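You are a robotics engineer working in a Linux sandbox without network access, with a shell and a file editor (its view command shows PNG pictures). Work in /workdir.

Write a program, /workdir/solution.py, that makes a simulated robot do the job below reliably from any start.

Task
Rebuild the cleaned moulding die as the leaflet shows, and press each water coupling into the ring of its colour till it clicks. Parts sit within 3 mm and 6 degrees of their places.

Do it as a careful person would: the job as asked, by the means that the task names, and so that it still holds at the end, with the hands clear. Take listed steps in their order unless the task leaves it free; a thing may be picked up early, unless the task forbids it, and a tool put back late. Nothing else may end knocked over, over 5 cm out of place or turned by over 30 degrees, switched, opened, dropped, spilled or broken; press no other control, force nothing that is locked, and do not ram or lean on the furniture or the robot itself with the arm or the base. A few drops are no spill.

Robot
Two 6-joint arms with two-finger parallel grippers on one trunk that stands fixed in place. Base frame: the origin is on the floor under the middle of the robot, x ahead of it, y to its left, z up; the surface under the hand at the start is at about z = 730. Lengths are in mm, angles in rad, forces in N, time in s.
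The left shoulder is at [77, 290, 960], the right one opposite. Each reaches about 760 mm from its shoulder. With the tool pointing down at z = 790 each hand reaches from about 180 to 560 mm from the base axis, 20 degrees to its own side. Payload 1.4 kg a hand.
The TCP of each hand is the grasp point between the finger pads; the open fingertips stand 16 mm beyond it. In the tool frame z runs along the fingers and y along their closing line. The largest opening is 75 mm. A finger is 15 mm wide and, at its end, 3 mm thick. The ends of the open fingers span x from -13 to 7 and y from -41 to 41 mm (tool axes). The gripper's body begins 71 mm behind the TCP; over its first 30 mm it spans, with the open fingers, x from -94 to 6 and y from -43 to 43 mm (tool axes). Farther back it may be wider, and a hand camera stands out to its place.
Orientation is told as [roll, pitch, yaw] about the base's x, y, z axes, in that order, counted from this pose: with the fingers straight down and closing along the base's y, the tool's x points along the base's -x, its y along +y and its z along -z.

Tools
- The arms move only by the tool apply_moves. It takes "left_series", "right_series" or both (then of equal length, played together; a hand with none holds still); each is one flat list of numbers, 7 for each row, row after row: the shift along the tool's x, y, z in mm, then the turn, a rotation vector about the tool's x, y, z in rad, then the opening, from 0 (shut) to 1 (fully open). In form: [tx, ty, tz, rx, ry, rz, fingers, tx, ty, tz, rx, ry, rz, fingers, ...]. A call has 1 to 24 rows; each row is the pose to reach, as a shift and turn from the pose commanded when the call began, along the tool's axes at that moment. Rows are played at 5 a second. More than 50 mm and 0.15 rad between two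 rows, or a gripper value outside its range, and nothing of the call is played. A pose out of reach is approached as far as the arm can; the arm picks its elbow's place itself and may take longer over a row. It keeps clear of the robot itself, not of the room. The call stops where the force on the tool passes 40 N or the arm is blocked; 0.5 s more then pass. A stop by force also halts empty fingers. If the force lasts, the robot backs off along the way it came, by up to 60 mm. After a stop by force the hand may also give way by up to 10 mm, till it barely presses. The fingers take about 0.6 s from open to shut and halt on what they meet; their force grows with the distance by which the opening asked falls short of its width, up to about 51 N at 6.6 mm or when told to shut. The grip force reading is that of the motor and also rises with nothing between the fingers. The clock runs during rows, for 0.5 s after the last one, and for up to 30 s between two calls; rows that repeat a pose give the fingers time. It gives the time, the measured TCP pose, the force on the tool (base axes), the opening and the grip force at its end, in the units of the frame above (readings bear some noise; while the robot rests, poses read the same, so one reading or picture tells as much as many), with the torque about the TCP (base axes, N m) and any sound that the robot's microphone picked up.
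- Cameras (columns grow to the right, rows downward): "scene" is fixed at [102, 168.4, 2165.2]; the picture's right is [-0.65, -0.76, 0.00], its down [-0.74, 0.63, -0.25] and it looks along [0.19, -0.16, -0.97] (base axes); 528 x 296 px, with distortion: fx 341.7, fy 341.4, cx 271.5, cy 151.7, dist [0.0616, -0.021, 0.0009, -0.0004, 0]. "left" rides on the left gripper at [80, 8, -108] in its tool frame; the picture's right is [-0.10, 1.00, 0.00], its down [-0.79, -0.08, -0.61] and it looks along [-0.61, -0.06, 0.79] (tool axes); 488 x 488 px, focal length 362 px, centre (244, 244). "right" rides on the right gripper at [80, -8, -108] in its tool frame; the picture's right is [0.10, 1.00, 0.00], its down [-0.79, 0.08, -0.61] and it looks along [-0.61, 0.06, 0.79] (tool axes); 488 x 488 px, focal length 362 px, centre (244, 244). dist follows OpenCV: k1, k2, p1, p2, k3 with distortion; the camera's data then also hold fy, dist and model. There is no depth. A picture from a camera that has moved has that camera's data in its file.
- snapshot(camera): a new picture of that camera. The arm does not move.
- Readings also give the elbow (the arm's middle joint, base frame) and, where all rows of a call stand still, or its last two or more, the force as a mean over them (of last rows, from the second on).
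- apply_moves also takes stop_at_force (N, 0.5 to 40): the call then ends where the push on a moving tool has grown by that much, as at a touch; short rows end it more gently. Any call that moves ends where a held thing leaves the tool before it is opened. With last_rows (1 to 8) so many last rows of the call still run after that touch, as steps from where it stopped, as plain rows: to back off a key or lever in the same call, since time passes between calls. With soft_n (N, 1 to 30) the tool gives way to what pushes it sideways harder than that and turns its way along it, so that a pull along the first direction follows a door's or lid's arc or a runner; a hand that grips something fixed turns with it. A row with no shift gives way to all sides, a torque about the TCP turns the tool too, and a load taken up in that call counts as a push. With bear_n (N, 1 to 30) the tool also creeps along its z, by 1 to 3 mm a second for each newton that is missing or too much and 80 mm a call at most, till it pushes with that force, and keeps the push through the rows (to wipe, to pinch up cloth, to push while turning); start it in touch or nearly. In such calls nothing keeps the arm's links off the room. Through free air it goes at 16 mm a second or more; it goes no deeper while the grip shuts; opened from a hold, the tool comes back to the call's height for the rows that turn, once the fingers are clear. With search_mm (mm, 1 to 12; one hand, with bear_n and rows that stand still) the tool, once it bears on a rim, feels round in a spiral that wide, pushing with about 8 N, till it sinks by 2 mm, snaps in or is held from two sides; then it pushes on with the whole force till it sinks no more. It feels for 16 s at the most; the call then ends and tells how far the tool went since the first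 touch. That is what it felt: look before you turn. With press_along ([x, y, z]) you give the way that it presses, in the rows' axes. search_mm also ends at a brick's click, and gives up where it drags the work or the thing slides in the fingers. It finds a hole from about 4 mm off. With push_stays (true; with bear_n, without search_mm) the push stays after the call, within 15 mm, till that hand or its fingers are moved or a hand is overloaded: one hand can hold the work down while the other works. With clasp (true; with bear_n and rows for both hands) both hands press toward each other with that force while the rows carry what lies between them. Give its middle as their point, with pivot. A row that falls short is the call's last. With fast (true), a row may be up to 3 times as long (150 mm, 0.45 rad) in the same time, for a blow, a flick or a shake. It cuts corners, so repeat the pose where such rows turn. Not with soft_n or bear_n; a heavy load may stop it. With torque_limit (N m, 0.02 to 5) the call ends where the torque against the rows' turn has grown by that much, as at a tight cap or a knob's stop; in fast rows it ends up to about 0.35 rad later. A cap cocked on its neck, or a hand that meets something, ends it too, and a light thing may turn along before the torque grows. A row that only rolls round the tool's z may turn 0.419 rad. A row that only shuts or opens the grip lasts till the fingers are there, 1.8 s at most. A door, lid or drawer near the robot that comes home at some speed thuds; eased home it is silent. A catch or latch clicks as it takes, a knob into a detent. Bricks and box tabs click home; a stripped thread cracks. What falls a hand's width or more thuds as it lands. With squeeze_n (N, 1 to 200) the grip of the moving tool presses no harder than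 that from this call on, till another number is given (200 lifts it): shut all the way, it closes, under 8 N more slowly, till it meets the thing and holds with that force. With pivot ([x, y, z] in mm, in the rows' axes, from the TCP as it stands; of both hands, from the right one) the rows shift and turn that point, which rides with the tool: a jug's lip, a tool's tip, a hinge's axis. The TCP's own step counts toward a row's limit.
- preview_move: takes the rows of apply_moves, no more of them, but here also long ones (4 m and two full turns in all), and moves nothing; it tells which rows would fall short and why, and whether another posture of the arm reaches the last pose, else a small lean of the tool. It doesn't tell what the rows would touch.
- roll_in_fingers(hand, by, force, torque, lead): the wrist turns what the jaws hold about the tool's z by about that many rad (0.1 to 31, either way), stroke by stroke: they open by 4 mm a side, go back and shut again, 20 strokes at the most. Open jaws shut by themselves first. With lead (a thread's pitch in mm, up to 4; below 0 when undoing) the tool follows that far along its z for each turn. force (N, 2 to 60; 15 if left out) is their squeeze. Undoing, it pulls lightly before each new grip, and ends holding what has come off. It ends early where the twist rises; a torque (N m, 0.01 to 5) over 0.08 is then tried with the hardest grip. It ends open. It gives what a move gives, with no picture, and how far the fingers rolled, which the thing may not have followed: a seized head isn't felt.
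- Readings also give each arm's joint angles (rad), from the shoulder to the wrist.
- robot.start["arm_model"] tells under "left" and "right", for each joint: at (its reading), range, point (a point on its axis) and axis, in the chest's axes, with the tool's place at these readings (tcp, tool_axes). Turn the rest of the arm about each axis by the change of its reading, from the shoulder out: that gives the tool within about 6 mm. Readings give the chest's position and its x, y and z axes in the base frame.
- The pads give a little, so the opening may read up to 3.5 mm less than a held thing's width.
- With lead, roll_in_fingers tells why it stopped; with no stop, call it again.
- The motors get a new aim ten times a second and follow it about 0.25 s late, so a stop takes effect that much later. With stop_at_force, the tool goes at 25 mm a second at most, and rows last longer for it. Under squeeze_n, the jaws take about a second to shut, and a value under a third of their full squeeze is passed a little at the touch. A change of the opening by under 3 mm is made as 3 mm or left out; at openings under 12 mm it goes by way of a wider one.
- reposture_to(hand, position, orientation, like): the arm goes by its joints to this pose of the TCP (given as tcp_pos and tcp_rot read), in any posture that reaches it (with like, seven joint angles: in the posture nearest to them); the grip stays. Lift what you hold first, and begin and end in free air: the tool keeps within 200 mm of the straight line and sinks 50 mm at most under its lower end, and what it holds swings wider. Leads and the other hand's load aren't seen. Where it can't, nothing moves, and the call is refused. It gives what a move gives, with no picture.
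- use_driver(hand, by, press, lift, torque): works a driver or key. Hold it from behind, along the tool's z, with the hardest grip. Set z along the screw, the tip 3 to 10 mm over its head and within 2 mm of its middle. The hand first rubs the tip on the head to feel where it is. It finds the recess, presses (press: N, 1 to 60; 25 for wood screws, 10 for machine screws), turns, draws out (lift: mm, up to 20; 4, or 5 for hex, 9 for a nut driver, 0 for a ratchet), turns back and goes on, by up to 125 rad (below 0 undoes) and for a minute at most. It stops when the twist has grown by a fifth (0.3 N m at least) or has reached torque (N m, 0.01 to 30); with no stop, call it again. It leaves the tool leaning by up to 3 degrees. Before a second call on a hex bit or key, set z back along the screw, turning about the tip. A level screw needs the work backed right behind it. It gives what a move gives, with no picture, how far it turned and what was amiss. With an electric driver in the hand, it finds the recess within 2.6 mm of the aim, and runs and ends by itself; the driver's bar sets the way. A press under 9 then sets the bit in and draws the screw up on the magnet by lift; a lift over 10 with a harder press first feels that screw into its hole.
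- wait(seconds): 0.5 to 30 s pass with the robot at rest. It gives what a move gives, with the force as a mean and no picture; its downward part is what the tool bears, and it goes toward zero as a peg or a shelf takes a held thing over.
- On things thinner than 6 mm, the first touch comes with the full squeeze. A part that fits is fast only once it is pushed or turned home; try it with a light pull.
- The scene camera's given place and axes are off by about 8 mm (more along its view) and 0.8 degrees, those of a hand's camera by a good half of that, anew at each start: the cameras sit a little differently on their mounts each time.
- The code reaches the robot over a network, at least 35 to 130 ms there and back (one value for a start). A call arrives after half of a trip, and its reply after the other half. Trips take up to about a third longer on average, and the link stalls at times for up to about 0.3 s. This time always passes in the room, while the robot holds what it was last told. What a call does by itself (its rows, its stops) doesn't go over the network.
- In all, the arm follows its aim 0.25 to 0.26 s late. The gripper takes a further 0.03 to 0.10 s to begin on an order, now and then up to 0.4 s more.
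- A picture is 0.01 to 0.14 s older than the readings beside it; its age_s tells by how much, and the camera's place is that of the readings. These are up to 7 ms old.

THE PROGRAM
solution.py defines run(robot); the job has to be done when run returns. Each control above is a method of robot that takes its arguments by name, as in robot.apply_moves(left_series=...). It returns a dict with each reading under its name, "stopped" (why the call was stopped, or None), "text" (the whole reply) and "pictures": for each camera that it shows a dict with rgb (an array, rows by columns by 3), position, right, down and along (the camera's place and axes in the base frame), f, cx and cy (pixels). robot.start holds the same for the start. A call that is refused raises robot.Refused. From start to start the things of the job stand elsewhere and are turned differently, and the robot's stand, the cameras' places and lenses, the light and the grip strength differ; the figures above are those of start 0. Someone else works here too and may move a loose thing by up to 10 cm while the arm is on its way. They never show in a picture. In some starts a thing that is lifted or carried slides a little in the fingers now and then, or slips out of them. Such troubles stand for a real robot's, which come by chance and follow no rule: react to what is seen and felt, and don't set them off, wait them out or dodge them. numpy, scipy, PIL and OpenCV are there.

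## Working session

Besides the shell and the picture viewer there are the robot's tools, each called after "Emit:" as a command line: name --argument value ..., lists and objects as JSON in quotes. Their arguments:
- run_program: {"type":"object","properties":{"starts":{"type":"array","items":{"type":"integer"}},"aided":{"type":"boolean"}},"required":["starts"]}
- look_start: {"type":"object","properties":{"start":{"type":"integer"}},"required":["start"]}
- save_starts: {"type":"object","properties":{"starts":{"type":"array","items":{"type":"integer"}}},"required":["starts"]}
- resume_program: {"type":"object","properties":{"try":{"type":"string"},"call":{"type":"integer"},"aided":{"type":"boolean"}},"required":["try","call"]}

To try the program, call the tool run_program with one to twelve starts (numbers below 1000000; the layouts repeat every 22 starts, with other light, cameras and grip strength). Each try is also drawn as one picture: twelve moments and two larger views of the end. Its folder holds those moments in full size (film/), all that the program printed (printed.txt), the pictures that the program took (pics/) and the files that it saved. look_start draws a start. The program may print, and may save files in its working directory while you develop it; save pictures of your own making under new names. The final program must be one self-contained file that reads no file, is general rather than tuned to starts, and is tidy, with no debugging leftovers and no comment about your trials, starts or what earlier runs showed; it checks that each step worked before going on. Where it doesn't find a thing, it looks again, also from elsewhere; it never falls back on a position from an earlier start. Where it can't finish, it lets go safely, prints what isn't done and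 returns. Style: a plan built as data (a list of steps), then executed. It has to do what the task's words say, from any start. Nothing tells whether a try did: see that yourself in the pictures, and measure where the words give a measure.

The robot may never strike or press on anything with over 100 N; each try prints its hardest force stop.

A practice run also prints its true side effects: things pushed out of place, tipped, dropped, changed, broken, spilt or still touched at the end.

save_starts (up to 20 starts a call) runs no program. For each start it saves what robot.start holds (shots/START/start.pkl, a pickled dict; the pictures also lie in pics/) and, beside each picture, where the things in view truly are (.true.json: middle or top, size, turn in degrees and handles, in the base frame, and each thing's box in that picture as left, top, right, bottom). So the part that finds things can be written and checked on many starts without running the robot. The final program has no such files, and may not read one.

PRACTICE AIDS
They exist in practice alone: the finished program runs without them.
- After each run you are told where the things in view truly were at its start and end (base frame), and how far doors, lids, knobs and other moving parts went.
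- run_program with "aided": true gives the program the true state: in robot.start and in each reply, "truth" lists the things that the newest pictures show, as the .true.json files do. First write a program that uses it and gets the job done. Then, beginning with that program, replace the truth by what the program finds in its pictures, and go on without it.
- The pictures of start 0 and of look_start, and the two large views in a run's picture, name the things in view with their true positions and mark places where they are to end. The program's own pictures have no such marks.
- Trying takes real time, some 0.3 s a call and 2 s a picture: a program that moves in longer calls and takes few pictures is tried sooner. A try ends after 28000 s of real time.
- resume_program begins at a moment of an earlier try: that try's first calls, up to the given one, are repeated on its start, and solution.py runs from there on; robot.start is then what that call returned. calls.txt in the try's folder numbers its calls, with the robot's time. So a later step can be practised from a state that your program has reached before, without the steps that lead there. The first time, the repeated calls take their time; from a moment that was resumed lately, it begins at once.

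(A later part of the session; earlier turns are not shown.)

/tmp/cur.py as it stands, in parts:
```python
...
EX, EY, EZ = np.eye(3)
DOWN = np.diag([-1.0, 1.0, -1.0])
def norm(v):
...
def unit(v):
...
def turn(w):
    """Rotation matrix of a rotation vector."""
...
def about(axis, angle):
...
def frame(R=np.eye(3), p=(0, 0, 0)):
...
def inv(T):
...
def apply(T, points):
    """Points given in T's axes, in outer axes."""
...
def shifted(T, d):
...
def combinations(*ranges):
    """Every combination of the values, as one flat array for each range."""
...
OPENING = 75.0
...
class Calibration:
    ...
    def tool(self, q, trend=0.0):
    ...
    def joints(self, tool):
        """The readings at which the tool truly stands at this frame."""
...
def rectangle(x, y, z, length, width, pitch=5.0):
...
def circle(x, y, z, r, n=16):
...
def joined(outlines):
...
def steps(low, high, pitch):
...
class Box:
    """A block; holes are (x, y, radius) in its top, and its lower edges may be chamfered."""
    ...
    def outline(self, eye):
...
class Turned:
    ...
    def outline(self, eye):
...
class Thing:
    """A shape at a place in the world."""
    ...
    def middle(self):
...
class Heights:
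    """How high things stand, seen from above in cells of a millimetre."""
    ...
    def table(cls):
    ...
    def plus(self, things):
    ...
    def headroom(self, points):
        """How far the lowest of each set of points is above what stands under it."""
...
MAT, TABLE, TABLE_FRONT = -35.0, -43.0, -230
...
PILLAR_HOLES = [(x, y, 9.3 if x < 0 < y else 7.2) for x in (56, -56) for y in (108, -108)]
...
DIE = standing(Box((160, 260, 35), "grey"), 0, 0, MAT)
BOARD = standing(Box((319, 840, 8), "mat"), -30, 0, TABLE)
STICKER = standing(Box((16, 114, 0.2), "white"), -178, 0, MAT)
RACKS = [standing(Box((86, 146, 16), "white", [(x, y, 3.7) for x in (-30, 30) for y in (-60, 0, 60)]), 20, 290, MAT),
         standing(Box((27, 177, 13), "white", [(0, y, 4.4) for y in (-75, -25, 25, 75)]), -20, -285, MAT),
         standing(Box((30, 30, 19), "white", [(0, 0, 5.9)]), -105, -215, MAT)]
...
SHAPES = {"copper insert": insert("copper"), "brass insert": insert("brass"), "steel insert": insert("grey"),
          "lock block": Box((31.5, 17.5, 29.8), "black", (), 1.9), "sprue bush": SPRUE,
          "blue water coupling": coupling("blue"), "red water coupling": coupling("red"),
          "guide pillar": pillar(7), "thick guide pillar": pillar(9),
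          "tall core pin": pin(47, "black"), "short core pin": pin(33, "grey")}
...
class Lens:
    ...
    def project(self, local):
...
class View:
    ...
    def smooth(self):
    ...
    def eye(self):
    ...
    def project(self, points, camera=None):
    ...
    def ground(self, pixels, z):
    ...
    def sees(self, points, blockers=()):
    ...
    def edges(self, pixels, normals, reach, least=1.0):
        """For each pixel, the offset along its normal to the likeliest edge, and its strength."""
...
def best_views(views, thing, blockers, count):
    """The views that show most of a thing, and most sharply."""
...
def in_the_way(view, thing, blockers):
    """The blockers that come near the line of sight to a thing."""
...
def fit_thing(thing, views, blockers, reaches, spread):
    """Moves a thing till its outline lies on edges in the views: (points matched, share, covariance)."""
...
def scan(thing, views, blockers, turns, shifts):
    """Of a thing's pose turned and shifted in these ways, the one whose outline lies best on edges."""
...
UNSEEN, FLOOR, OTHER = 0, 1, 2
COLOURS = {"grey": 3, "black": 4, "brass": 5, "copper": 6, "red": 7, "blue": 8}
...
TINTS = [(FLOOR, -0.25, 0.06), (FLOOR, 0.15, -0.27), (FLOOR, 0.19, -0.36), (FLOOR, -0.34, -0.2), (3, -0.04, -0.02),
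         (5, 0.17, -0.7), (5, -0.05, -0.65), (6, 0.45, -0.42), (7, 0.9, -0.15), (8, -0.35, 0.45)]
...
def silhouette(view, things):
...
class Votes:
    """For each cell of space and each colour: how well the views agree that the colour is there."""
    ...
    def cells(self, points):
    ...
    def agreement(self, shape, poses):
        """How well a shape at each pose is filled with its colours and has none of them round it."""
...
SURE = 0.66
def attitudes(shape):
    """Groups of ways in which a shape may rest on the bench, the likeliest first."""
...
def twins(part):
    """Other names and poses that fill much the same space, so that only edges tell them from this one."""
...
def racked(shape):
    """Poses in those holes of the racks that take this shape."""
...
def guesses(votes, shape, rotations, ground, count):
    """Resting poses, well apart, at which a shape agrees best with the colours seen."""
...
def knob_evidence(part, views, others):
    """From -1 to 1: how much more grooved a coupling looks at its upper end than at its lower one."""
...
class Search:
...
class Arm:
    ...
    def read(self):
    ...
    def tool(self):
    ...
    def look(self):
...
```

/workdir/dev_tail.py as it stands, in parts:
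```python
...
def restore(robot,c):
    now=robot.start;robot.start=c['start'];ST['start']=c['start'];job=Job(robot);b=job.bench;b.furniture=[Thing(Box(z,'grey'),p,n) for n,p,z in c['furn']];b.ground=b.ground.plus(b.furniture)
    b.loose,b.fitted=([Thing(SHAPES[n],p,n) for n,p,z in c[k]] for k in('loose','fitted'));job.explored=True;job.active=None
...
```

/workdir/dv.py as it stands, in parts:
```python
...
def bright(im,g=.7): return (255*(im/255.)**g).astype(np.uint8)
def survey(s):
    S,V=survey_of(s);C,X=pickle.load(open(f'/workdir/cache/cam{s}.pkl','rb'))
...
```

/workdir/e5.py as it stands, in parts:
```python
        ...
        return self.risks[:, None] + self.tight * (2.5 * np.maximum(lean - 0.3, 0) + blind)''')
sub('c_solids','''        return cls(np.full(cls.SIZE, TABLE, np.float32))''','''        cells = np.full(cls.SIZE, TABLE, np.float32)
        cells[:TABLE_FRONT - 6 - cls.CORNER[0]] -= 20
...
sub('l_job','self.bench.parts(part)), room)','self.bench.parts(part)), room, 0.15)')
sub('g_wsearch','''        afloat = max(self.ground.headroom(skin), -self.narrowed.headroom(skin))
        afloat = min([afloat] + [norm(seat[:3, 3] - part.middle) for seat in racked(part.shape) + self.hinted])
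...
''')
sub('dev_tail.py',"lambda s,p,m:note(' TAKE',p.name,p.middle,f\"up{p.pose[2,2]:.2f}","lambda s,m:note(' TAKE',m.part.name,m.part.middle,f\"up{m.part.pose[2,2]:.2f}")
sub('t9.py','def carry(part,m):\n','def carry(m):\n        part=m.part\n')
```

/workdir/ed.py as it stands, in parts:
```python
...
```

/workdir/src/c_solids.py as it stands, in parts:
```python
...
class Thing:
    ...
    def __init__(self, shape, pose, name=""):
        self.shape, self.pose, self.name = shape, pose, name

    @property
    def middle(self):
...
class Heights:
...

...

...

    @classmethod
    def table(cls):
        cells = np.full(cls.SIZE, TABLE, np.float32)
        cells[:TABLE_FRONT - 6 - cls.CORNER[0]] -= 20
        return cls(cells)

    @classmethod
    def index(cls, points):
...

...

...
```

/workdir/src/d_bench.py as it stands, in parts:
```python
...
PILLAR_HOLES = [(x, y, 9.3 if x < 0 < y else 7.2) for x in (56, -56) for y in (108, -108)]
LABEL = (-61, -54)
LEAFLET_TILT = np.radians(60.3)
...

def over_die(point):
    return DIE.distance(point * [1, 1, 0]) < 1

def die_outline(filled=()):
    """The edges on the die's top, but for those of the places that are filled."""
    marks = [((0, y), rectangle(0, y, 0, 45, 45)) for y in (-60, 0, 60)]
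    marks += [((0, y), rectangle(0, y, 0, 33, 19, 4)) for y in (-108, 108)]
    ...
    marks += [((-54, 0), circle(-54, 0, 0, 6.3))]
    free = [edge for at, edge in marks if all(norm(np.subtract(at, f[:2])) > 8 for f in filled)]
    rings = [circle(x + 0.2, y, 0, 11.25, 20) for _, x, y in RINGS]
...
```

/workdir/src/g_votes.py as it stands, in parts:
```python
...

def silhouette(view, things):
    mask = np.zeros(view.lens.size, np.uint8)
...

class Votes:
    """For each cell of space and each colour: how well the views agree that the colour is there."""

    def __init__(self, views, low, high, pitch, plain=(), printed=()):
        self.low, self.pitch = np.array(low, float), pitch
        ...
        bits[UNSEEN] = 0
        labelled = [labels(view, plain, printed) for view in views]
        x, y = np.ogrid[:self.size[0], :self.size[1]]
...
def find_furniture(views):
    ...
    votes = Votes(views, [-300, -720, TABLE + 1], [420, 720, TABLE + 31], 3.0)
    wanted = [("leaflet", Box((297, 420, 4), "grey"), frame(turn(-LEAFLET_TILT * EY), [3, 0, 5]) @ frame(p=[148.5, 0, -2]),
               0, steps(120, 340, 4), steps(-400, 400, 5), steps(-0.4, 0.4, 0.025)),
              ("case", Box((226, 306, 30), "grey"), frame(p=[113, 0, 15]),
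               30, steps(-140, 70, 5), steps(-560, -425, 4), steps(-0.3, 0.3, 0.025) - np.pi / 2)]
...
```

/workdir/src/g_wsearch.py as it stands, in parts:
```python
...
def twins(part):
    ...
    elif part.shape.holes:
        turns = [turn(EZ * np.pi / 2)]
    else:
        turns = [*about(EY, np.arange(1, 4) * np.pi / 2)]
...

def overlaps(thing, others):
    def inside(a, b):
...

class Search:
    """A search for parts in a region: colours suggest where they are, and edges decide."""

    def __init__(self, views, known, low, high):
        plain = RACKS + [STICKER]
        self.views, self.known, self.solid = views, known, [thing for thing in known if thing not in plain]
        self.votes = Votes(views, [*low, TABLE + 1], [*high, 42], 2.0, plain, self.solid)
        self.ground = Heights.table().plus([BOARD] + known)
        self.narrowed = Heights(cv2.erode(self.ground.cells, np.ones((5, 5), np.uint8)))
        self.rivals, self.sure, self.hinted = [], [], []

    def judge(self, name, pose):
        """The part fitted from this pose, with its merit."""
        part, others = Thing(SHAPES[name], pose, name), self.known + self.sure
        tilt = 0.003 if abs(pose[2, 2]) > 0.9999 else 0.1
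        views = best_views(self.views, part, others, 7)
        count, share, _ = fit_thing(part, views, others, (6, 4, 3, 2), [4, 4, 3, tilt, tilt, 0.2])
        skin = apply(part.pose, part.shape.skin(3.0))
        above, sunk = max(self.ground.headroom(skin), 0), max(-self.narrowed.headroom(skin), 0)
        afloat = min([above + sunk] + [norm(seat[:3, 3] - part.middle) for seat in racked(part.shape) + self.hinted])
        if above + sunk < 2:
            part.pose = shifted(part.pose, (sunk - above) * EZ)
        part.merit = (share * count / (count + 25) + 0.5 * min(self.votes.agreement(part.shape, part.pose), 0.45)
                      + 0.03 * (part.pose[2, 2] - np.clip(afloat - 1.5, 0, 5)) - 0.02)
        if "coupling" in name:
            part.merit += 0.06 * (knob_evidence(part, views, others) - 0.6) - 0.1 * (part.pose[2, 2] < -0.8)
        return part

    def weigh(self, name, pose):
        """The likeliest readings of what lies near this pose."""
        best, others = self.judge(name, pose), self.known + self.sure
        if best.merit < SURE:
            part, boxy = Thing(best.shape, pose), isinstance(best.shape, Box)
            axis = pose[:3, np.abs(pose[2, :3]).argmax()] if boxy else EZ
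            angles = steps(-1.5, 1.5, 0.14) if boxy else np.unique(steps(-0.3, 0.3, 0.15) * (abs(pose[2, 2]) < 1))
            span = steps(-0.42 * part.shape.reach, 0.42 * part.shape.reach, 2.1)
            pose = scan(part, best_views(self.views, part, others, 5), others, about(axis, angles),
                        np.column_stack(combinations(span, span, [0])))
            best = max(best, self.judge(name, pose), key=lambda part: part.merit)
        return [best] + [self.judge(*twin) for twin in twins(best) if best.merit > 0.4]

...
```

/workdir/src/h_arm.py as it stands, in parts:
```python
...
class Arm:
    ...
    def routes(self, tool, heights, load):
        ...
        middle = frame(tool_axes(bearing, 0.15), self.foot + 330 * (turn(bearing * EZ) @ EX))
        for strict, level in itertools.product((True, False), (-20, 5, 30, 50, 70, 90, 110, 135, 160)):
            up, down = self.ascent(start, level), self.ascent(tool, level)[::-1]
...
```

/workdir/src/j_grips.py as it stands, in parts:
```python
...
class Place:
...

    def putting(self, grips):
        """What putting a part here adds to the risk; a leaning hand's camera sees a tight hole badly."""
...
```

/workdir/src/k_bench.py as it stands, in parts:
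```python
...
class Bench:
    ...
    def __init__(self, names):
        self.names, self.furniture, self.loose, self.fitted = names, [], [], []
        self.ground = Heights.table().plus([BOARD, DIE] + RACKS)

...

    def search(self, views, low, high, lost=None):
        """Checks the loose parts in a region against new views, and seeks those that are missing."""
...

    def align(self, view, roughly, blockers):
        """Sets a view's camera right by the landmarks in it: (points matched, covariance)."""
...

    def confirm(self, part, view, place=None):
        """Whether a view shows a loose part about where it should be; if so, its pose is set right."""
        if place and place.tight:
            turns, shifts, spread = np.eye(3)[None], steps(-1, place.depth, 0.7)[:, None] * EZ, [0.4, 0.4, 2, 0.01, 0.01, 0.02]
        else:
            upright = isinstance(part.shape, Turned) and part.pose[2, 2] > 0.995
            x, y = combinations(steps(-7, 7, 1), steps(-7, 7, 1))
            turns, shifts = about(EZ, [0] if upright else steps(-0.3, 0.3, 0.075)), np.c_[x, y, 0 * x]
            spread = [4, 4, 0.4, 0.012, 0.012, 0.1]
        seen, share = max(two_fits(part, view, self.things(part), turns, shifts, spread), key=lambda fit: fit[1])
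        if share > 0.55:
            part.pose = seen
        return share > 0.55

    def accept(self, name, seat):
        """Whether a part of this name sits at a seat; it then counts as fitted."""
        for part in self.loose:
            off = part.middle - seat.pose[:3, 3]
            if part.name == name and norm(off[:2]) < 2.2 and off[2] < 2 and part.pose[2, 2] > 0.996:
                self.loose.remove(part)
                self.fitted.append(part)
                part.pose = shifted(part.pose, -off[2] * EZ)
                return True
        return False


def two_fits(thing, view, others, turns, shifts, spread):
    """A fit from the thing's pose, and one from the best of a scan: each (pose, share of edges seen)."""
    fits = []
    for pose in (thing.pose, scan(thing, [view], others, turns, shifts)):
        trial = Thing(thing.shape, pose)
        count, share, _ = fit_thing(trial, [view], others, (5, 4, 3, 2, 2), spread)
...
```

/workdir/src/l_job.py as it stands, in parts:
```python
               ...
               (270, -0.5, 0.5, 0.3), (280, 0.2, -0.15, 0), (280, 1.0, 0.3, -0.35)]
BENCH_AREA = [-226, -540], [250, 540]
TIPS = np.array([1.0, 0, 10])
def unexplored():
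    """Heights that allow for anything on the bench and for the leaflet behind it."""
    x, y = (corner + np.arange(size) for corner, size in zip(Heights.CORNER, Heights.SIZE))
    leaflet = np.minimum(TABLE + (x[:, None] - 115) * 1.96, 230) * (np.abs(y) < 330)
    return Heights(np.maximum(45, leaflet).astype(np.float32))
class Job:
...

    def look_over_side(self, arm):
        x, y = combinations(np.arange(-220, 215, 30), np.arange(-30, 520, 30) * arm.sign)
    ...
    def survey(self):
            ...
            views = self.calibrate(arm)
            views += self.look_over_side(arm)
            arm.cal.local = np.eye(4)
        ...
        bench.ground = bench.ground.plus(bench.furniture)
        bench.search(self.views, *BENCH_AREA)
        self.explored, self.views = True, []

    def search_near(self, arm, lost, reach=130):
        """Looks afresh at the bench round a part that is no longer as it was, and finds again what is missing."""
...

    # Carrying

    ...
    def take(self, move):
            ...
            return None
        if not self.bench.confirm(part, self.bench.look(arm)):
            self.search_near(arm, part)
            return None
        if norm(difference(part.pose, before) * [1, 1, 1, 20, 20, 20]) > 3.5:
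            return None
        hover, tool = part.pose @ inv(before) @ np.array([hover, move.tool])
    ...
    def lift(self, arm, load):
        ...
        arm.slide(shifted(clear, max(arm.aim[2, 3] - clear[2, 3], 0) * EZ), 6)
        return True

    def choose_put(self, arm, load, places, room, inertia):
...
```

```bash
cd /workdir && cp -r src old/src_024 && python3 - <<'E'
from ed import *
cut('h_arm','        for strict, level in itertools.product',None,'''        for at_ends, level in itertools.product((13, 3, -np.inf), (-20, 5, 30, 50, 70, 90, 110, 135, 160)):
            up, down = self.ascent(start, level), self.ascent(tool, level)[::-1]
            middle[2, 3] = max(level, 100)
            for across in (np.array([*up, *down]), np.array([*up, middle, *down])):
                corners = self.cal.joints(across)
                passed = self.cal.tool(np.linspace(corners[:-1], corners[1:], 50, axis=1))
                room, main = heights.headroom(apply(passed, points)), slice(len(up) - 1, len(passed) + 1 - len(down))
                if (self.can_reach(np.concatenate(passed[main])[3:], 0.0 if at_ends == 13 else -0.05).all()
                        and room[main].min() > 13 and room.min() > at_ends):
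                    yield across
''')
# bench with pockets
sub('d_bench','LABEL = (-61, -54)','''ROUND_HOLES = PILLAR_HOLES + [(-54, 0, 6.3)]
POCKETS = [(0, y, 45, 45) for y in (-60, 0, 60)] + [(0, y, 33, 19) for y in (-108, 108)]
LABEL = (-61, -54)''')
cut('d_bench','    marks = [((0, y), rectangle(0, y, 0, 45','    free = [edge','''    marks = [((x, y), rectangle(x, y, 0, length, width, 4.5)) for x, y, length, width in POCKETS]
    marks += [((x, y), circle(x, y, 0, r)) for x, y, r in ROUND_HOLES]
''')
sub('d_bench','def over_die(point):','''def bare_bench():
    """The heights of the table, the mat, the racks and the die with its pockets."""
    heights, (xs, ys) = Heights.table().plus([BOARD, DIE] + RACKS), Heights.grid()
    for x, y, length, width in POCKETS:
        heights.cells[(np.abs(xs - x) < length / 2) & (np.abs(ys - y) < width / 2)] = -15
    for x, y, r in ROUND_HOLES:
        heights.cells[np.hypot(xs - x, ys - y) < r] = -20
    return heights


def over_die(point):''')
sub('c_solids','''    @classmethod
    def index(cls, points):''','''    @classmethod
    def grid(cls):
        """The cells' x as a column and their y as a row."""
        return cls.CORNER[0] + np.arange(cls.SIZE[0])[:, None], cls.CORNER[1] + np.arange(cls.SIZE[1])

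    @classmethod
    def index(cls, points):''')
sub('l_job','''    x, y = (corner + np.arange(size) for corner, size in zip(Heights.CORNER, Heights.SIZE))
    leaflet = np.minimum(TABLE + (x[:, None] - 115)''','''    x, y = Heights.grid()
    leaflet = np.minimum(TABLE + (x - 115)''')
sub('k_bench','Heights.table().plus([BOARD, DIE] + RACKS)','bare_bench()')
# marks
sub('g_wsearch','def overlaps(thing, others):','''def hole_evidence(part, views, others):
    """From -1 to 1: how much better an insert's top shows holes where it should than a quarter turn from there."""
    points, tangents = joined([circle(x, y, part.shape.half[2], r, 12) for x, y, r in part.shape.holes])
    rims = [[1.5], [1.5]]
    for view in views:
        hiding = in_the_way(view, part, others)
        for pose, found in zip(part.pose @ frame(about(EZ, [0, np.pi / 2])), rims):
            seen = view.sees(apply(pose, points), hiding)
            if unit(view.eye - part.middle) @ pose[:3, 2] > 0.35 and seen.mean() > 0.4:
                pixels, normals = view.normals(apply(pose, points[seen]), tangents[seen] @ pose[:3, :3].T)
                found.append(np.minimum(view.edges(pixels, normals, 2)[1], 12).mean())
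    return float(np.clip(np.log(np.mean(rims[0]) / np.mean(rims[1])), -1, 1))


def details(part, views, others):
    """What the small marks that tell which way round a part is add to the merit of its pose."""
    if "coupling" in part.name:
        return 0.06 * (knob_evidence(part, views, others) - 0.6) - 0.1 * (part.pose[2, 2] < -0.8)
    return 0.1 * (hole_evidence(part, views, others) - 1) if "insert" in part.name else 0.0


def overlaps(thing, others):''')
cut('g_wsearch','''                      + 0.03 * (part.pose[2, 2] - np.clip''','        return part\n','''                      + 0.03 * (part.pose[2, 2] - np.clip(afloat - 1.5, 0, 5)) + details(part, views, others) - 0.02)
''')
sub('g_wsearch','''        turns = [turn(EZ * np.pi / 2)]
''','''        turns = [turn(EZ * np.pi / 2)] + [DOWN, DOWN @ turn(EZ * np.pi / 2)] * (part.pose[2, 2] < 0.8 or shaken)
''') if 0 else None
E
cat > t14.py <<'E'
exec(open('dv.py').read());exec(open('recs.py').read())
out=collections.defaultdict(list);cnt=collections.Counter();ims=[]
for r in recs(('runs/024*','runs/018*','runs/017*','runs/023*')):
    sh=SHAPES[r['name']]
    if r['err']>3.5 or r['tag']!='see' or over_die(r['fit'][:3,3]): continue
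    cnt[r['dir'],r['name']]+=1
    if cnt[r['dir'],r['name']]>8: continue
    v=r['view'];sp=[4,4,.4,.012,.012,.1];O=[DIE]+RACKS
    def near(n,p):
        t=Thing(SHAPES[n],p,n);c,s,_=fit_thing(t,[v],O,(5,4,3,2,2),sp);return s*min(1,c/30)+details(t,[v],O)
    s=near(r['name'],r['fit']);tw=[near(*x) for x in twins(Thing(sh,r['fit'],r['name']))]
    out[r['name']].append((s-max(tw),r['dir'][5:]+':'+str(r['pic'])))
for n,x in out.items():
    x.sort();print(f"{n:22s} n{len(x)}",np.percentile([a for a,b in x],[10,50]).round(2),[(round(float(a),2),b) for a,b in x[:5]])
E
ulimit -v 2500000; time python3 t14.py 2>&1 | tail -12
```

```text
copper insert          n17 [0.28 0.38] [(-0.39, '024_start7:156'), (0.28, '024_start0:161'), (0.29, '024_start0:212'), (0.3, '024_start1:218'), (0.33, '018_start2:155')]
steel insert           n17 [0.36 0.41] [(0.35, '018_start0:161'), (0.36, '017_start2:191'), (0.37, '017_start6:186'), (0.39, '024_start0:255'), (0.39, '024_start4:260')]
brass insert           n15 [0.35 0.39] [(-0.32, '024_start4:324'), (0.35, '024_start1:299'), (0.35, '024_start10:224'), (0.35, '017_start1:235'), (0.37, '024_start0:297')]
short core pin         n67 [0.19 0.46] [(-0.17, '024_start5:431'), (0.11, '024_start10:366'), (0.11, '024_start3:321'), (0.14, '024_start7:581'), (0.14, '017_start5:403')]
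tall core pin          n58 [0.22 0.38] [(0.19, '024_start3:2265'), (0.19, '024_start17:537'), (0.19, '024_start0:626'), (0.2, '017_start5:707'), (0.22, '017_start1:626')]
lock block             n51 [-0.03  0.07] [(-0.08, '018_start4:194'), (-0.07, '024_start7:2186'), (-0.07, '024_start0:843'), (-0.07, '024_start3:2840'), (-0.03, '017_start3:380')]
sprue bush             n15 [0.37 0.69] [(0.28, '017_start6:819'), (0.32, '024_start3:2945'), (0.45, '017_start6:862'), (0.52, '024_start10:1291'), (0.56, '024_start3:2909')]
blue water coupling    n18 [0.18 0.38] [(0.12, '024_start0:1001'), (0.14, '017_start1:1135'), (0.19, '017_start1:1104'), (0.25, '018_start4:306'), (0.3, '024_start0:966')]
red water coupling     n8 [0.26 0.41] [(0.26, '017_start1:1908'), (0.27, '017_start1:1802'), (0.31, '017_start1:1770'), (0.4, '017_start1:1905'), (0.42, '017_start1:1937')]
guide pillar           n33 [0.26 0.43] [(0.21, '017_start2:1750'), (0.25, '017_start6:2952'), (0.25, '017_start2:1747'), (0.26, '017_start2:1781'), (0.28, '017_start2:1716')]
thick guide pillar     n23 [0.15 0.4 ] [(-0.06, '017_start5:6479'), (0.11, '017_start5:6537'), (0.14, '017_start5:6508'), (0.17, '017_start5:6449'), (0.25, '017_start5:6441')]
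real	0m39.628s
user	0m35.619s
sys	0m2.803s
```

```bash
cd /workdir && cat > t15.py <<'E'
import pickle,glob,collections,json
c=collections.defaultdict(list)
for s in range(20):
    f=sorted(glob.glob(f'/workdir/runs/*_start{s}/survey.pkl'))
    if not f: continue
    S=pickle.load(open(f[-1],'rb'))
    for t in S['truth']:
        if any(k in t['name'] for k in ('insert','pin','pillar','lock b','sprue','coupling')): c[t['name']].append(t.get('tilt'))
for n,x in c.items(): print(n,sorted(collections.Counter(int(round(a/10)*10) for a in x).items()))
print([t for t in S['truth'] if 'lock b' in t['name']][0])
E
ulimit -v 2500000; python3 t15.py; python3 lg.py 024_start5 400 470 'align|settled|took True|crept|bear' 14; cat evald.py
```

```text
copper insert [(0, 18), (10, 1), (20, 1)]
short core pin [(0, 54), (10, 1), (90, 5)]
steel insert [(0, 16), (10, 4)]
tall core pin [(0, 56), (90, 4)]
brass insert [(0, 17), (20, 3)]
thick guide pillar [(0, 20)]
guide pillar [(0, 55), (50, 1), (90, 4)]
lock block [(0, 37), (20, 1), (30, 1), (90, 1)]
sprue bush [(0, 19), (10, 1)]
blue water coupling [(0, 2), (80, 1), (90, 26), (100, 1)]
red water coupling [(0, 3), (80, 1), (90, 26), (120, 1)]
{'name': 'lock block', 'centre': [568.0, -146.0, 750.0], 'size': [18.0, 32.0, 30.0], 'yaw': -81.0, 'tilt': 29, 'foot_top_z': [729.0, 771.0]}
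400 fit see 0.74 d [1 0.9 0] at [-172.2 390.9 -18.5] ERR [0.3 1.2 0.5] tilt 0/0
412 grip 0 gap 10.8 N 60.2 miss [-1.7 0.1 0.6]
419 fit hand 0.64 d [0 0.4 0.1] at [5 0.4 7.6] ERR [-0.1 -0.1 -0.6] tilt 1/1
422 brought [-150 150 -18.5] lean -0.53 early 0
429 grip 22 gap 21.8 N 0 miss [-0.2 -0.4 0.2]
431 fit see 0.22 d [2.1 -0.3 0] at [-147.9 149.7 -18.5] ERR [2.1 -2.7 0.5] tilt 0/0
458 SEARCHED shortP [-150 150 -18.5] new [('shortP', [-150.4, 150.3, -18.5], 1, 0.81)] missing []
458 TAKE shortP [-150.4 150.3 -18.5] up1.00 left risk 0.82 lean -0.00 roll -0.00 w12+9 held [0.5 0 17.5] -> [-12 59.7 15.5] 1
462 fit see 0.74 d [0.3 -1.5 0.1] at [-150.1 148.9 -18.4] ERR [2.3 -0.3 0.6] tilt 0/0
exec(open('dv.py').read())
WANT={"copper insert":1,"brass insert":1,"steel insert":1,"lock block":2,"sprue bush":1,"blue water coupling":2,"red water coupling":2,"guide pillar":3,"thick guide pillar":1,"tall core pin":3,"short core pin":3}
def err(a,b):
    if isinstance(a.shape,Turned): ang=np.arccos(np.clip(a.pose[:3,2]@b.pose[:3,2],-1,1))
    else: ang=min(norm(turn_of(a.pose[:3,:3]@np.diag(d)@b.pose[:3,:3].T)) for d in ([1,1,1],[-1,-1,1]))
    return norm(a.middle-b.middle),np.degrees(ang)
if __name__=='__main__':
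 for s in map(int,sys.argv[1:]):
    S,V=survey(s);T=truth(s);t=time.time();Q=Search(V,[DIE]+RACKS+furniture(s),[-226,-540],[250,540]);F=Q.find([k for k,n in WANT.items() for _ in range(n)]);o=[]
    for f in F:
        m=[x for x in T if x.name==f.name and norm(x.middle-f.middle)<12];d=f'{f.name[:11]}@{f.middle.round(0)} m{f.merit:.2f}'
        if not m: o+=['NEW '+d]*int(f.merit<.66)
        else:
            e=err(f,m[0]);T.remove(m[0])
            if e[0]>2 or e[1]>4: o.append(f'OFF {e[0]:.1f}mm {e[1]:.0f}deg '+d)
            elif f.merit<.66: o.append('weak '+d)
    o+=[f'MISS {x.name} {x.middle.round(0)}' for x in T]
    rej=[r for r in sorted(Q.rivals,key=lambda r:-r.merit) if not any(norm(r.middle-f.middle)<15 for f in F)]
    print(s,len(F),f'{time.time()-t:.0f}s','best false',[(r.name[:9],r.middle.round(0).tolist(),round(float(r.merit),2)) for r in rej[:1]],*['\n    '+x for x in o],flush=True)
    pickle.dump([(f.name,f.pose) for f in F],open(f'cache/found{s}.pkl','wb'))
```

```bash
cd /workdir && cat > t16.py <<'E'
exec(open('dv.py').read());exec(open('recs.py').read())
ims=[];seen=set()
for r in recs(('runs/024*','runs/018*','runs/017*')):
    if r['name']!='lock block' or r['err']>3.5 or over_die(r['W'][:3,3]) and r['tag']=='see': continue
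    k=(r['dir'],r['tag'],round(r['W'][2,2],1))
    if k in seen or (r['W'][2,2]>.95 and len(ims)>9): continue
    seen.add(k);im,to=crop(r['view'],r['fit'][:3,3],56,4,-r['camera'][:3,1]);im=bright(im,.5)
    cv2.putText(im,f"{r['dir'][5:]} {r['pic']} {r['t']['tilt']} {r['share']:.2f}",(2,11),0,.4,(255,255,0));ims.append(im)
save('a',tile(ims[:21],7))
E
ulimit -v 2500000; python3 t16.py
```

```text
(no output)
```

View /workdir/v/a.png

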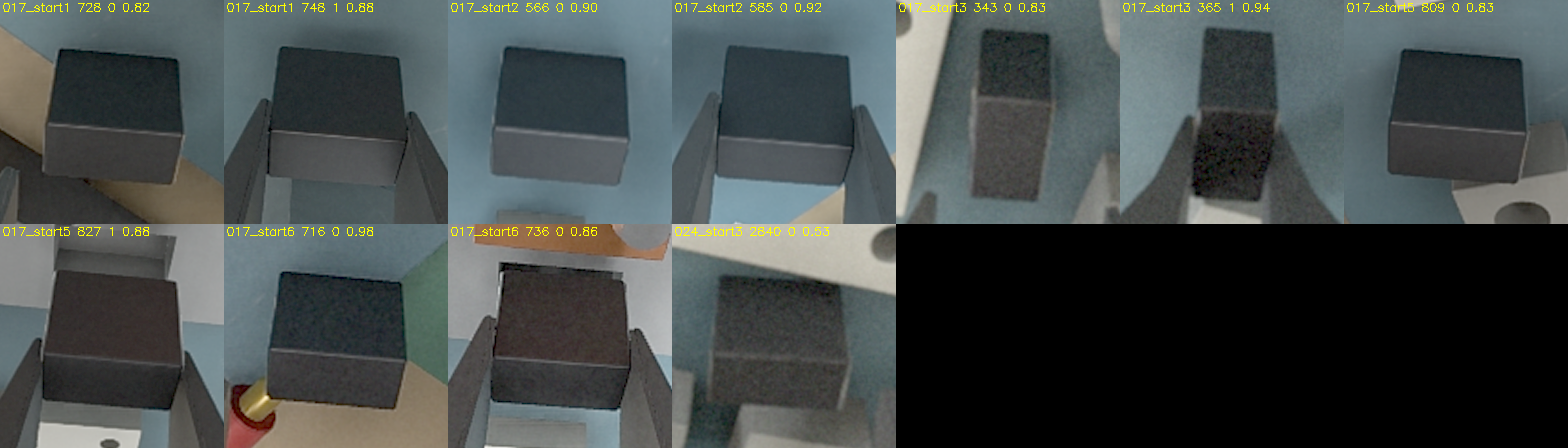

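```bash
cd /workdir && cat > t16.py <<'E'
exec(open('dv.py').read())
for s in range(20):
    S=pickle.load(open(sorted(_g.glob(f'/workdir/runs/*_start{s}/survey.pkl'))[-1],'rb'))
    L=[t for t in S['truth'] if 'lock b' in t['name'] and t['tilt']>60]
    if not L: continue
    S,V=survey(s);t=[t for t in S['truth'] if 'lock b' in t['name'] and t['tilt']>60][0];print(s,t)
    f=min(found(s),key=lambda f:norm(f.middle-t['p']));print(f.pose)
    W=best_views(V,f,[DIE]+RACKS,7);ims=[]
    for v in W:
        im,to=crop(v,f.middle,56,4);im=bright(im,.6);ims.append(im)
    for v in W:
        im,to=crop(v,f.middle,56,4);im=bright(im,.6);ims.append(dots(im,to(f.outline(v.eye)[0])))
    save('a',tile(ims,7))
    for n,p in [(f.name,f.pose)]+twins(f):
        g=Thing(f.shape,p);print(fit_thing(g,W,[DIE]+RACKS,(4,3,2,2),[4,4,3,.1,.1,.2])[:2])
E
ulimit -v 2500000; python3 t16.py
```

```text
14 {'name': 'lock block', 'centre': [589.0, -184.0, 746.0], 'size': [18.0, 32.0, 30.0], 'yaw': 81.0, 'tilt': 90, 'foot_top_z': [730.0, 762.0], 'p': array([ 161., -254.,  -27.])}
[[   0.987    0.159    0.001  162.821]
 [  -0.159    0.987   -0.    -254.529]
 [  -0.001    0.       1.     -27.836]
 [   0.       0.       0.       1.   ]]
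(381, 0.666083916083916)
(419, 0.6046176046176046)
(339, 0.5067264573991032)
(388, 0.7067395264116576)
```

View /workdir/v/a.png

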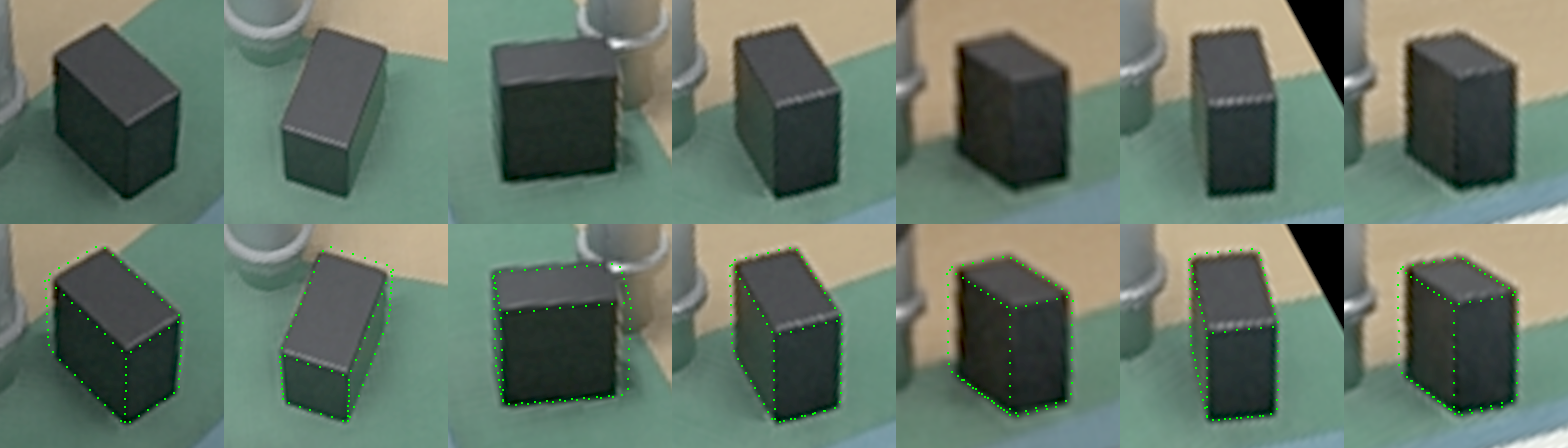

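```bash
cd /workdir && cat > t17.py <<'E'
exec(open('dv.py').read())
def resid(g,v,O,sp):
    t=Thing(g.shape,g.pose);fit_thing(t,[v],O,(2,2),sp)
    P,T=t.outline(v.eye);seen=v.sees(P,in_the_way(v,t,O));px,n=v.normals(P[seen],T[seen]);off,st=v.edges(px,n,3,1.5)
    return off*norm(v.eye-t.middle)/361.6,st
D=[]
for s in range(20):
    S,V=survey(s);F=found(s)
    for f in F:
        if f.name!='lock block': continue
        O=[DIE]+RACKS+[x for x in F if x is not f];W=best_views(V,f,O,7);row=[]
        for n,p in [(f.name,f.pose)]+twins(f):
            g=Thing(f.shape,p);c,sh,_=fit_thing(g,W,O,(4,3,2,2),[4,4,3,.1,.1,.2])
            R=[resid(g,v,O,[.6,.6,.6,.004,.004,.004]) for v in W];off,st=joined(R);row.append((sh,off,st,g.pose))
        D.append((s,row))
pickle.dump(D,open('cache/lock.pkl','wb'))
E
ulimit -v 2500000; time python3 t17.py; cat > t18.py <<'E'
import pickle,numpy as np
np.set_printoptions(precision=2,suppress=True,linewidth=200)
D=pickle.load(open('cache/lock.pkl','rb'))
for name,f in dict(share=lambda sh,o,s:sh,k3=lambda sh,o,s:(np.exp(-(o/.3)**2/2)*(s>0)).mean(),k3w=lambda sh,o,s:np.average(np.exp(-(o/.3)**2/2),weights=np.minimum(s,10)),k5w=lambda sh,o,s:np.average(np.exp(-(o/.5)**2/2),weights=np.minimum(s,10)),k3s=lambda sh,o,s:np.average(np.exp(-(o/.35)**2/2),weights=np.minimum(s,20)**2)).items():
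    X=np.array([[f(*r[:3]) for r in row] for s,row in D]);M=X[:,:1]-X[:,1:];i=[k for k,(s,_) in enumerate(D) if s==14]
    o=np.delete(M,i,0);print(name,'mean',o.mean(0),'sd',o.std(0),'min',np.sort(o.min(1))[:5],'14:',M[i].ravel())
E
python3 t18.py
```

```text
share mean [0.18 0.1  0.18] sd [0.07 0.03 0.06] min [-0.09  0.01  0.04  0.05  0.05] 14: [ 0.06  0.16 -0.04  0.06  0.05  0.13]
k3 mean [0.1  0.08 0.11] sd [0.06 0.03 0.05] min [-0.05 -0.02 -0.    0.    0.03] 14: [ 0.05  0.13 -0.05  0.05  0.01  0.06]
k3w mean [0.09 0.07 0.1 ] sd [0.06 0.03 0.06] min [-0.05 -0.05 -0.02 -0.01 -0.01] 14: [ 0.04  0.13 -0.05  0.05  0.03  0.06]
k5w mean [0.13 0.09 0.13] sd [0.06 0.03 0.06] min [-0.04 -0.02  0.01  0.01  0.03] 14: [ 0.05  0.15 -0.04  0.06  0.05  0.08]
k3s mean [0.08 0.06 0.08] sd [0.08 0.03 0.08] min [-0.12 -0.07 -0.07 -0.06 -0.05] 14: [ 0.07  0.14 -0.02  0.02  0.01  0.02]
real	0m12.066s
user	0m11.775s
sys	0m0.375s
```

```bash
cd /workdir && python3 - <<'E'
from ed import *
# colours
cut('g_votes','def silhouette(view, things):','class Votes:','''def patch(view, points, margin):
    """The pixels that a convex set of points covers, with a margin of so many."""
    mask, local = np.zeros(view.lens.size, np.uint8), apply(inv(view.camera), points)
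    local = local[local[:, 2] > 20]
    if len(local) > 2:
        cv2.fillConvexPoly(mask, cv2.convexHull(np.rint(view.lens.project(local)).astype(np.int32)), 1)
    return (cv2.dilate if margin > 0 else cv2.erode)(mask, np.ones((2 * abs(margin) + 1,) * 2, np.uint8)) > 0


def labels(view, known):
    """Each pixel's colour. On a known thing its own colours count for nothing, unless they stand out from a grey top."""
    rgb = view.smooth() * view.lens.gain.astype(np.float32)
    tone = np.log(rgb + 8)
    red, blue = tone[..., 0] - tone[..., 1], tone[..., 2] - tone[..., 1]
    nearest = np.argmin([(red - a) ** 2 + (blue - b) ** 2 for _, a, b in TINTS], 0)
    label = np.array([tint[0] for tint in TINTS], np.uint8)[nearest]
    label[(rgb.max(-1) < 46) & (label <= COLOURS["grey"])] = COLOURS["black"]
    relief, tops = np.full(view.lens.size, 128, np.uint8), {}
    for thing in (thing for thing in known if thing is DIE or thing.name == "steel insert"):
        rim = thing.shape.edges[0]
        top = tops[thing] = patch(view, apply(thing.pose, rim[rim[:, 2] == thing.shape.half[2]]), -3) & (view.free > 0)
        if top.any():
            relief[top] = np.clip(128 + 50 * (tone[top, 1] - np.median(tone[top, 1])), 0, 255)
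    odd = cv2.absdiff(relief, cv2.medianBlur(relief, 71)) > 4
    for thing in known:
        own = [i for name, i in COLOURS.items() if {name, "any"} & set(thing.shape.core[1])]
        covered = patch(view, apply(thing.pose, thing.shape.edges[0]), 2) & ~(odd & tops.get(thing, False))
        label[covered & np.isin(label, own)] = OTHER
    return label * (view.free > 0)


''')
sub('g_votes','def __init__(self, views, low, high, pitch, plain=(), printed=()):','def __init__(self, views, low, high, pitch, known=()):')
sub('g_votes','labels(view, plain, printed) for','labels(view, known) for')
sub('g_votes','Box((297, 420, 4), "grey")','Box((297, 420, 4), "any")');sub('g_votes','Box((226, 306, 30), "grey")','Box((226, 306, 30), "any")')
sub('d_bench','"white"','"grey"',0)
sub('dev_tail.py',"Thing(Box(z,'grey'),p,n)","Thing(Box(z,'any'),p,n)");sub('dv.py',"Box(z,'grey')","Box(z,'any')",0)
sub('g_wsearch','''        turns = [turn(EZ * np.pi / 2)]
''','''        turns = [turn(EZ * np.pi / 2), DOWN, DOWN @ turn(EZ * np.pi / 2)]
''')
cut('g_wsearch','class Search:',None,'''class Search:
    """A search for parts in a region: colours suggest where they are, and edges decide."""

    def __init__(self, views, known, ground, low, high):
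        self.views, self.known, self.solid = views, known, [thing for thing in known if thing not in [DIE] + RACKS]
        self.votes = Votes(views, [*low, TABLE + 1], [*high, 56], 2.0, known + [STICKER])
        self.ground, self.narrowed = ground, Heights(cv2.erode(ground.cells, np.ones((5, 5), np.uint8)))
        self.rivals, self.sure, self.hints = [], [], []

    def judge(self, name, pose, views):
        """The part fitted from this pose, with its merit."""
        part, others = Thing(SHAPES[name], pose, name), self.known + self.sure
        tilt = 0.003 if abs(pose[2, 2]) > 0.9999 else 0.1
        count, share, _ = fit_thing(part, views, others, (6, 4, 3, 2), [4, 4, 3, tilt, tilt, 0.2])
        skin = apply(part.pose, part.shape.skin(3.0))
        above, sunk = max(self.ground.headroom(skin), 0), max(-self.narrowed.headroom(skin), 0)
        seats = racked(part.shape) + [hint.pose for hint in self.hints]
        afloat = min([above + sunk] + [norm(seat[:3, 3] - part.middle) for seat in seats])
        if above + sunk < 2:
            part.pose = shifted(part.pose, (sunk - above) * EZ)
        part.merit = (share * count / (count + 25) + 0.5 * min(self.votes.agreement(part.shape, part.pose), 0.45)
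                      + 0.03 * (part.pose[2, 2] - np.clip(afloat - 1.5, 0, 5)) + details(part, views, others) - 0.02)
        return part

    def weigh(self, name, pose):
        """The likeliest readings of what lies near this pose."""
        part, others, boxy = Thing(SHAPES[name], pose), self.known + self.sure, isinstance(SHAPES[name], Box)
        views = best_views(self.views, part, others, 7)
        best = self.judge(name, pose, views)
        if best.merit < SURE:
            axis = pose[:3, np.abs(pose[2, :3]).argmax()] if boxy else EZ
            angles = steps(-1.5, 1.5, 0.14) if boxy else np.unique(steps(-0.3, 0.3, 0.15) * (abs(pose[2, 2]) < 1))
            span = steps(-0.42 * part.shape.reach, 0.42 * part.shape.reach, 2.1)
            pose = scan(part, views[:5], others, about(axis, angles), np.column_stack(combinations(span, span, [0])))
            best = max(best, self.judge(name, pose, views), key=lambda part: part.merit)
        return [best] + [self.judge(*twin, views) for twin in twins(best) if best.merit > 0.3]

    def choose(self, wanted):
        """The best readings that go together; less proof is asked of a part where it is expected."""
        chosen = []
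        for part in sorted(self.rivals, key=lambda part: -part.merit):
            expected = any(hint.name == part.name and norm(hint.middle - part.middle) < 5
                           and hint.pose[:3, 2] @ part.pose[:3, 2] > 0.97 for hint in self.hints)
            if (part.merit > (0.37 if expected else 0.5) and sum(c.name == part.name for c in chosen) < wanted.count(part.name)
                    and not overlaps(part, chosen if expected else chosen + self.solid)):
                chosen.append(part)
        return chosen

    def find(self, wanted, hints=()):
        """Readings for the names in a list, as far as they are found; hints are parts where they may well be."""
        def complete(name):
            return sum(part.name == name for part in self.sure) == wanted.count(name)

        def consider(name, pose):
            tried = self.weigh(name, pose)
            self.rivals += tried
            self.sure = [part for part in self.choose(wanted) if part.merit > SURE]
            return max(part.merit for part in tried) > SURE

        self.hints = hints
        for hint in hints:
            consider(hint.name, hint.pose)
        for rank in range(7):
            for name, shape in SHAPES.items():
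                if complete(name) or rank >= len(attitudes(shape)):
                    continue
                poses = [pose for pose in racked(shape) if rank == 0 and self.votes.agreement(shape, pose) > 0.1]
                patience = len(poses) + (8 if rank == 0 else 3)
                for pose in poses + guesses(self.votes, shape, attitudes(shape)[rank], self.narrowed, 16):
                    if patience > 0 and not complete(name) and not overlaps(Thing(shape, pose), self.sure):
                        patience -= not consider(name, pose)
        return self.choose(wanted)
''')
cut('k_bench','    def search(self, views','    def align(','''    def search(self, views, low, high, hints=()):
        """Checks the loose parts in a region against new views, and seeks those that are missing."""
        hints = list(hints)
        for part in [part for part in self.loose if (low < part.middle[:2]).all() and (part.middle[:2] < high).all()]:
            others, trial = self.things(part), Thing(part.shape, part.pose)
            count, share, _ = fit_thing(trial, best_views(views, part, others, 5), others, (3, 2), [1, 1, 1, 0.02, 0.02, 0.04])
            if 0 < share < 0.45 and count / share > 80:
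                self.loose.remove(part)
                hints.append(part)
        if self.missing():
            self.loose += Search(views, self.things(), self.heights(), low, high).find(self.missing(), hints)

''')
cut('k_bench','    def confirm(self','    def accept(','''    def confirm(self, part, view, place=None):
        """Whether a view shows a loose part about where it should be; if so, its pose is set right."""
        if place and place.tight:
            turns, shifts, spread = np.eye(3)[None], steps(-1, place.depth, 0.7)[:, None] * EZ, [0.4, 0.4, 2, 0.01, 0.01, 0.02]
        else:
            upright = isinstance(part.shape, Turned) and part.pose[2, 2] > 0.995
            x, y = combinations(steps(-7, 7, 1), steps(-7, 7, 1))
            turns, shifts = about(EZ, [0] if upright else steps(-0.3, 0.3, 0.075)), np.c_[x, y, 0 * x]
            spread = [4, 4, 0.4, 0.012, 0.012, 0.1]
        near, far = two_fits(part, view, self.things(part), turns, shifts, spread)
        seen, share = far if far[1] > max(near[1], 0.55) else near
        if share < (0.55 if isinstance(part.shape, Box) else 0.42) or place and place.tight and not place.holds(seen):
            return False
        part.pose = seen
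        return True

    def confirm_turn(self, part, view):
        """Whether a close view agrees with which way round a part is taken to be; a plain mistake is put right."""
        def merit(trial):
            count, share, _ = fit_thing(trial, [view], others, (5, 4, 3, 2, 2), [4, 4, 0.4, 0.012, 0.012, 0.1])
            return share * min(1, count / 30) + details(trial, [view], others)

        others = self.things(part)
        trials = [Thing(SHAPES[name], pose, name) for name, pose in [(part.name, part.pose)] + twins(part) if name == part.name]
        leads = np.array([merit(trial) for trial in trials])
        leads -= leads[0]
        if leads.max() > 0.12:
            part.pose = trials[leads.argmax()].pose
        return part.examined or not 0 < leads.max() < 0.12

''')
cut('k_bench','''            off = part.middle - seat.pose[:3, 3]''','                return True\n        return False','''            if part.name == name and seat.holds(part.pose):
                self.loose.remove(part)
                self.fitted.append(part)
                part.pose = shifted(part.pose, (seat.pose[2, 3] - part.middle[2]) * EZ)
''')
sub('j_grips','''    def putting(self, grips):''','''    def holds(self, pose):
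        """Whether a part at this pose sits all the way down in the hole, the right way round."""
        off = pose[:3, 3] - self.pose[:3, 3]
        square = isinstance(self.shape, Turned) or abs(pose[:3, 0] @ self.pose[:3, 0]) > 0.99
        return norm(off[:2]) < 2.2 and -6 < off[2] < 2 and pose[2, 2] > 0.996 and square

    def putting(self, grips):''')
sub('c_solids','''        self.shape, self.pose, self.name = shape, pose, name
''','''        self.shape, self.pose, self.name = shape, pose, name
        self.merit, self.examined = 0.0, False      # how well pictures bear the pose out; whether close ones did
''')
cut('l_job','    def search_near(self','    # Carrying','''    def search_near(self, arm, lost, place=None):
        """Looks afresh round a part that is not as it should be, and finds again what is missing."""
        bench, spot, reach = self.bench, lost.middle[:2], 130
        x, y = combinations(*[c + steps(-reach, reach, 26) for c in spot])
        near = (np.hypot(x - spot[0], y - spot[1]) < reach) & (x > TABLE_FRONT) & (x < 260)
        arm.opening = OPENING
        views = self.look_over(arm, x[near], y[near], 6, [220, 290])
        views += self.look_over(arm, *[c + steps(-12, 12, 12) for c in spot], 3, [160, 200])
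        bench.loose.remove(lost)
        known, hints = list(bench.loose), [lost] + ([Thing(lost.shape, place.pose, lost.name)] if place else [])
        bench.search(views, np.maximum(spot - reach - 20, [TABLE_FRONT, -620]), spot + reach + 20, hints)
        for part in bench.loose:
            part.examined |= part not in known and norm(part.middle[:2] - spot) < 15

    def search_all(self):
        """Looks over the whole bench again, as far as the arms reach."""
        views = [view for arm in self.arms for view in self.look_over_side(arm, FAR_CORNER, 15)]
        self.bench.search(views, [TABLE_FRONT, -FAR_CORNER[1]], FAR_CORNER)

''')
cut('l_job','    def look_over_side(self','    def survey(','''    def look_over_side(self, arm, corner, count):
        x, y = combinations(np.arange(-220, corner[0] - 35, 30), np.arange(-30, corner[1] - 20, 30) * arm.sign)
        beside = (np.abs(x) > 80) | (np.abs(y) > 130) | self.explored
        arm.opening = OPENING
        return self.look_over(arm, x[beside], y[beside], count, [270, 340])

''')
sub('l_job','views += self.look_over_side(arm)','views += self.look_over_side(arm, NEAR_CORNER, 12)')
sub('l_job','bench.search(self.views, *BENCH_AREA)','bench.search(self.views, [TABLE_FRONT, -NEAR_CORNER[1]], NEAR_CORNER)')
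sub('l_job','BENCH_AREA = [-226, -540], [250, 540]','NEAR_CORNER, FAR_CORNER = (250, 540), (320, 640)       # of the regions in which parts are sought')
sub('l_job','''        if not self.bench.confirm(part, self.bench.look(arm)):
            self.search_near(arm, part)''','''        view = self.bench.look(arm)
        if not self.bench.confirm(part, view) or not self.bench.confirm_turn(part, view):
            self.search_near(arm, part)''')
sub('l_job','''place):
            self.search_near(arm, part)

    # The steps''','''place):
            self.search_near(arm, part, place or load and move.place)

    # The steps''')
sub('evald.py',"Q=Search(V,[DIE]+RACKS+furniture(s),[-226,-540],[250,540])","Q=Search(V,[DIE]+RACKS+furniture(s),bare_bench().plus(furniture(s)),[-230,-540],[250,540])")
E
mkdir -p cache/old && cp cache/found*.pkl cache/old/; export OMP_NUM_THREADS=1; ulimit -v 2500000; (python3 evald.py 0 1 2 3 4 5 6 7 8 9 > /tmp/e1 2>&1 & python3 evald.py 10 11 12 13 14 15 16 17 18 19 > /tmp/e2 2>&1; wait); cat /tmp/e1 /tmp/e2 | cut -c1-150
```

```text
0 20 14s best false [('tall core', [60.0, -261.0, -5.0], 0.27)]
1 20 13s best false [('tall core', [59.0, -361.0, -5.0], 0.35)] 
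    OFF 0.8mm 10deg red water c@[  34. -168.  -27.] m0.76
2 19 24s best false [('tall core', [59.0, -360.0, -5.0], 0.38)] 
    MISS thick guide pillar [  29. -268.    1.]
3 19 35s best false [('short cor', [-1.0, -104.0, -3.0], 0.39)] 
    weak red water c@[ -20. -210.  -13.] m0.62 
    MISS short core pin [ 20. 369. -19.]
4 20 31s best false [('short cor', [194.0, -242.0, -26.0], 0.42)] 
    weak blue water @[  71. -234.  -16.] m0.65
5 20 13s best false [('tall core', [60.0, -360.0, -6.0], 0.27)]
6 19 23s best false [('guide pil', [123.0, -463.0, -28.0], 0.42)] 
    MISS guide pillar [ 127. -473.  -33.]
7 20 19s best false [('blue wate', [242.0, -532.0, -24.0], 0.32)] 
    OFF 0.7mm 13deg short core @[-118.  474.  -37.] m0.74
8 19 27s best false [('short cor', [95.0, -202.0, -18.0], 0.4)] 
    MISS thick guide pillar [  31. -285.    1.]
9 20 13s best false [('tall core', [-105.0, -215.0, -7.0], 0.32)]
10 19 46s best false [('short cor', [0.0, -112.0, -3.0], 0.45)] 
    weak tall core p@[115. 339. -11.] m0.61 
    NEW short core @[  94. -424.  -27.] m0.58 
    MISS short core pin [-211.  371.  -37.] 
    MISS guide pillar [  95. -446.   -9.]
11 20 13s best false [('blue wate', [103.0, -70.0, -16.0], 0.24)]
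12 20 13s best false [('red water', [115.0, -355.0, -16.0], 0.18)]
13 20 16s best false [('tall core', [-105.0, -215.0, -7.0], 0.34)]
14 20 14s best false [('guide pil', [164.0, -52.0, -7.0], 0.37)]
15 20 18s best false [('tall core', [-105.0, -215.0, -7.0], 0.33)]
16 19 22s best false [('tall core', [60.0, -360.0, -5.0], 0.33)] 
    MISS guide pillar [  26. -283.    1.]
17 19 23s best false [('guide pil', [169.0, -68.0, -7.0], 0.74)] 
    MISS thick guide pillar [ 167. -204.   -7.] 
    MISS guide pillar [169. -68.  -7.]
18 19 23s best false [('tall core', [-105.0, -215.0, -7.0], 0.39)] 
    MISS short core pin [ 37. 212. -18.]
19 20 13s best false [('tall core', [-105.0, -215.0, -7.0], 0.31)] 
    OFF 0.9mm 92deg lock block@[ 140. -266.  -22.] m0.78
```

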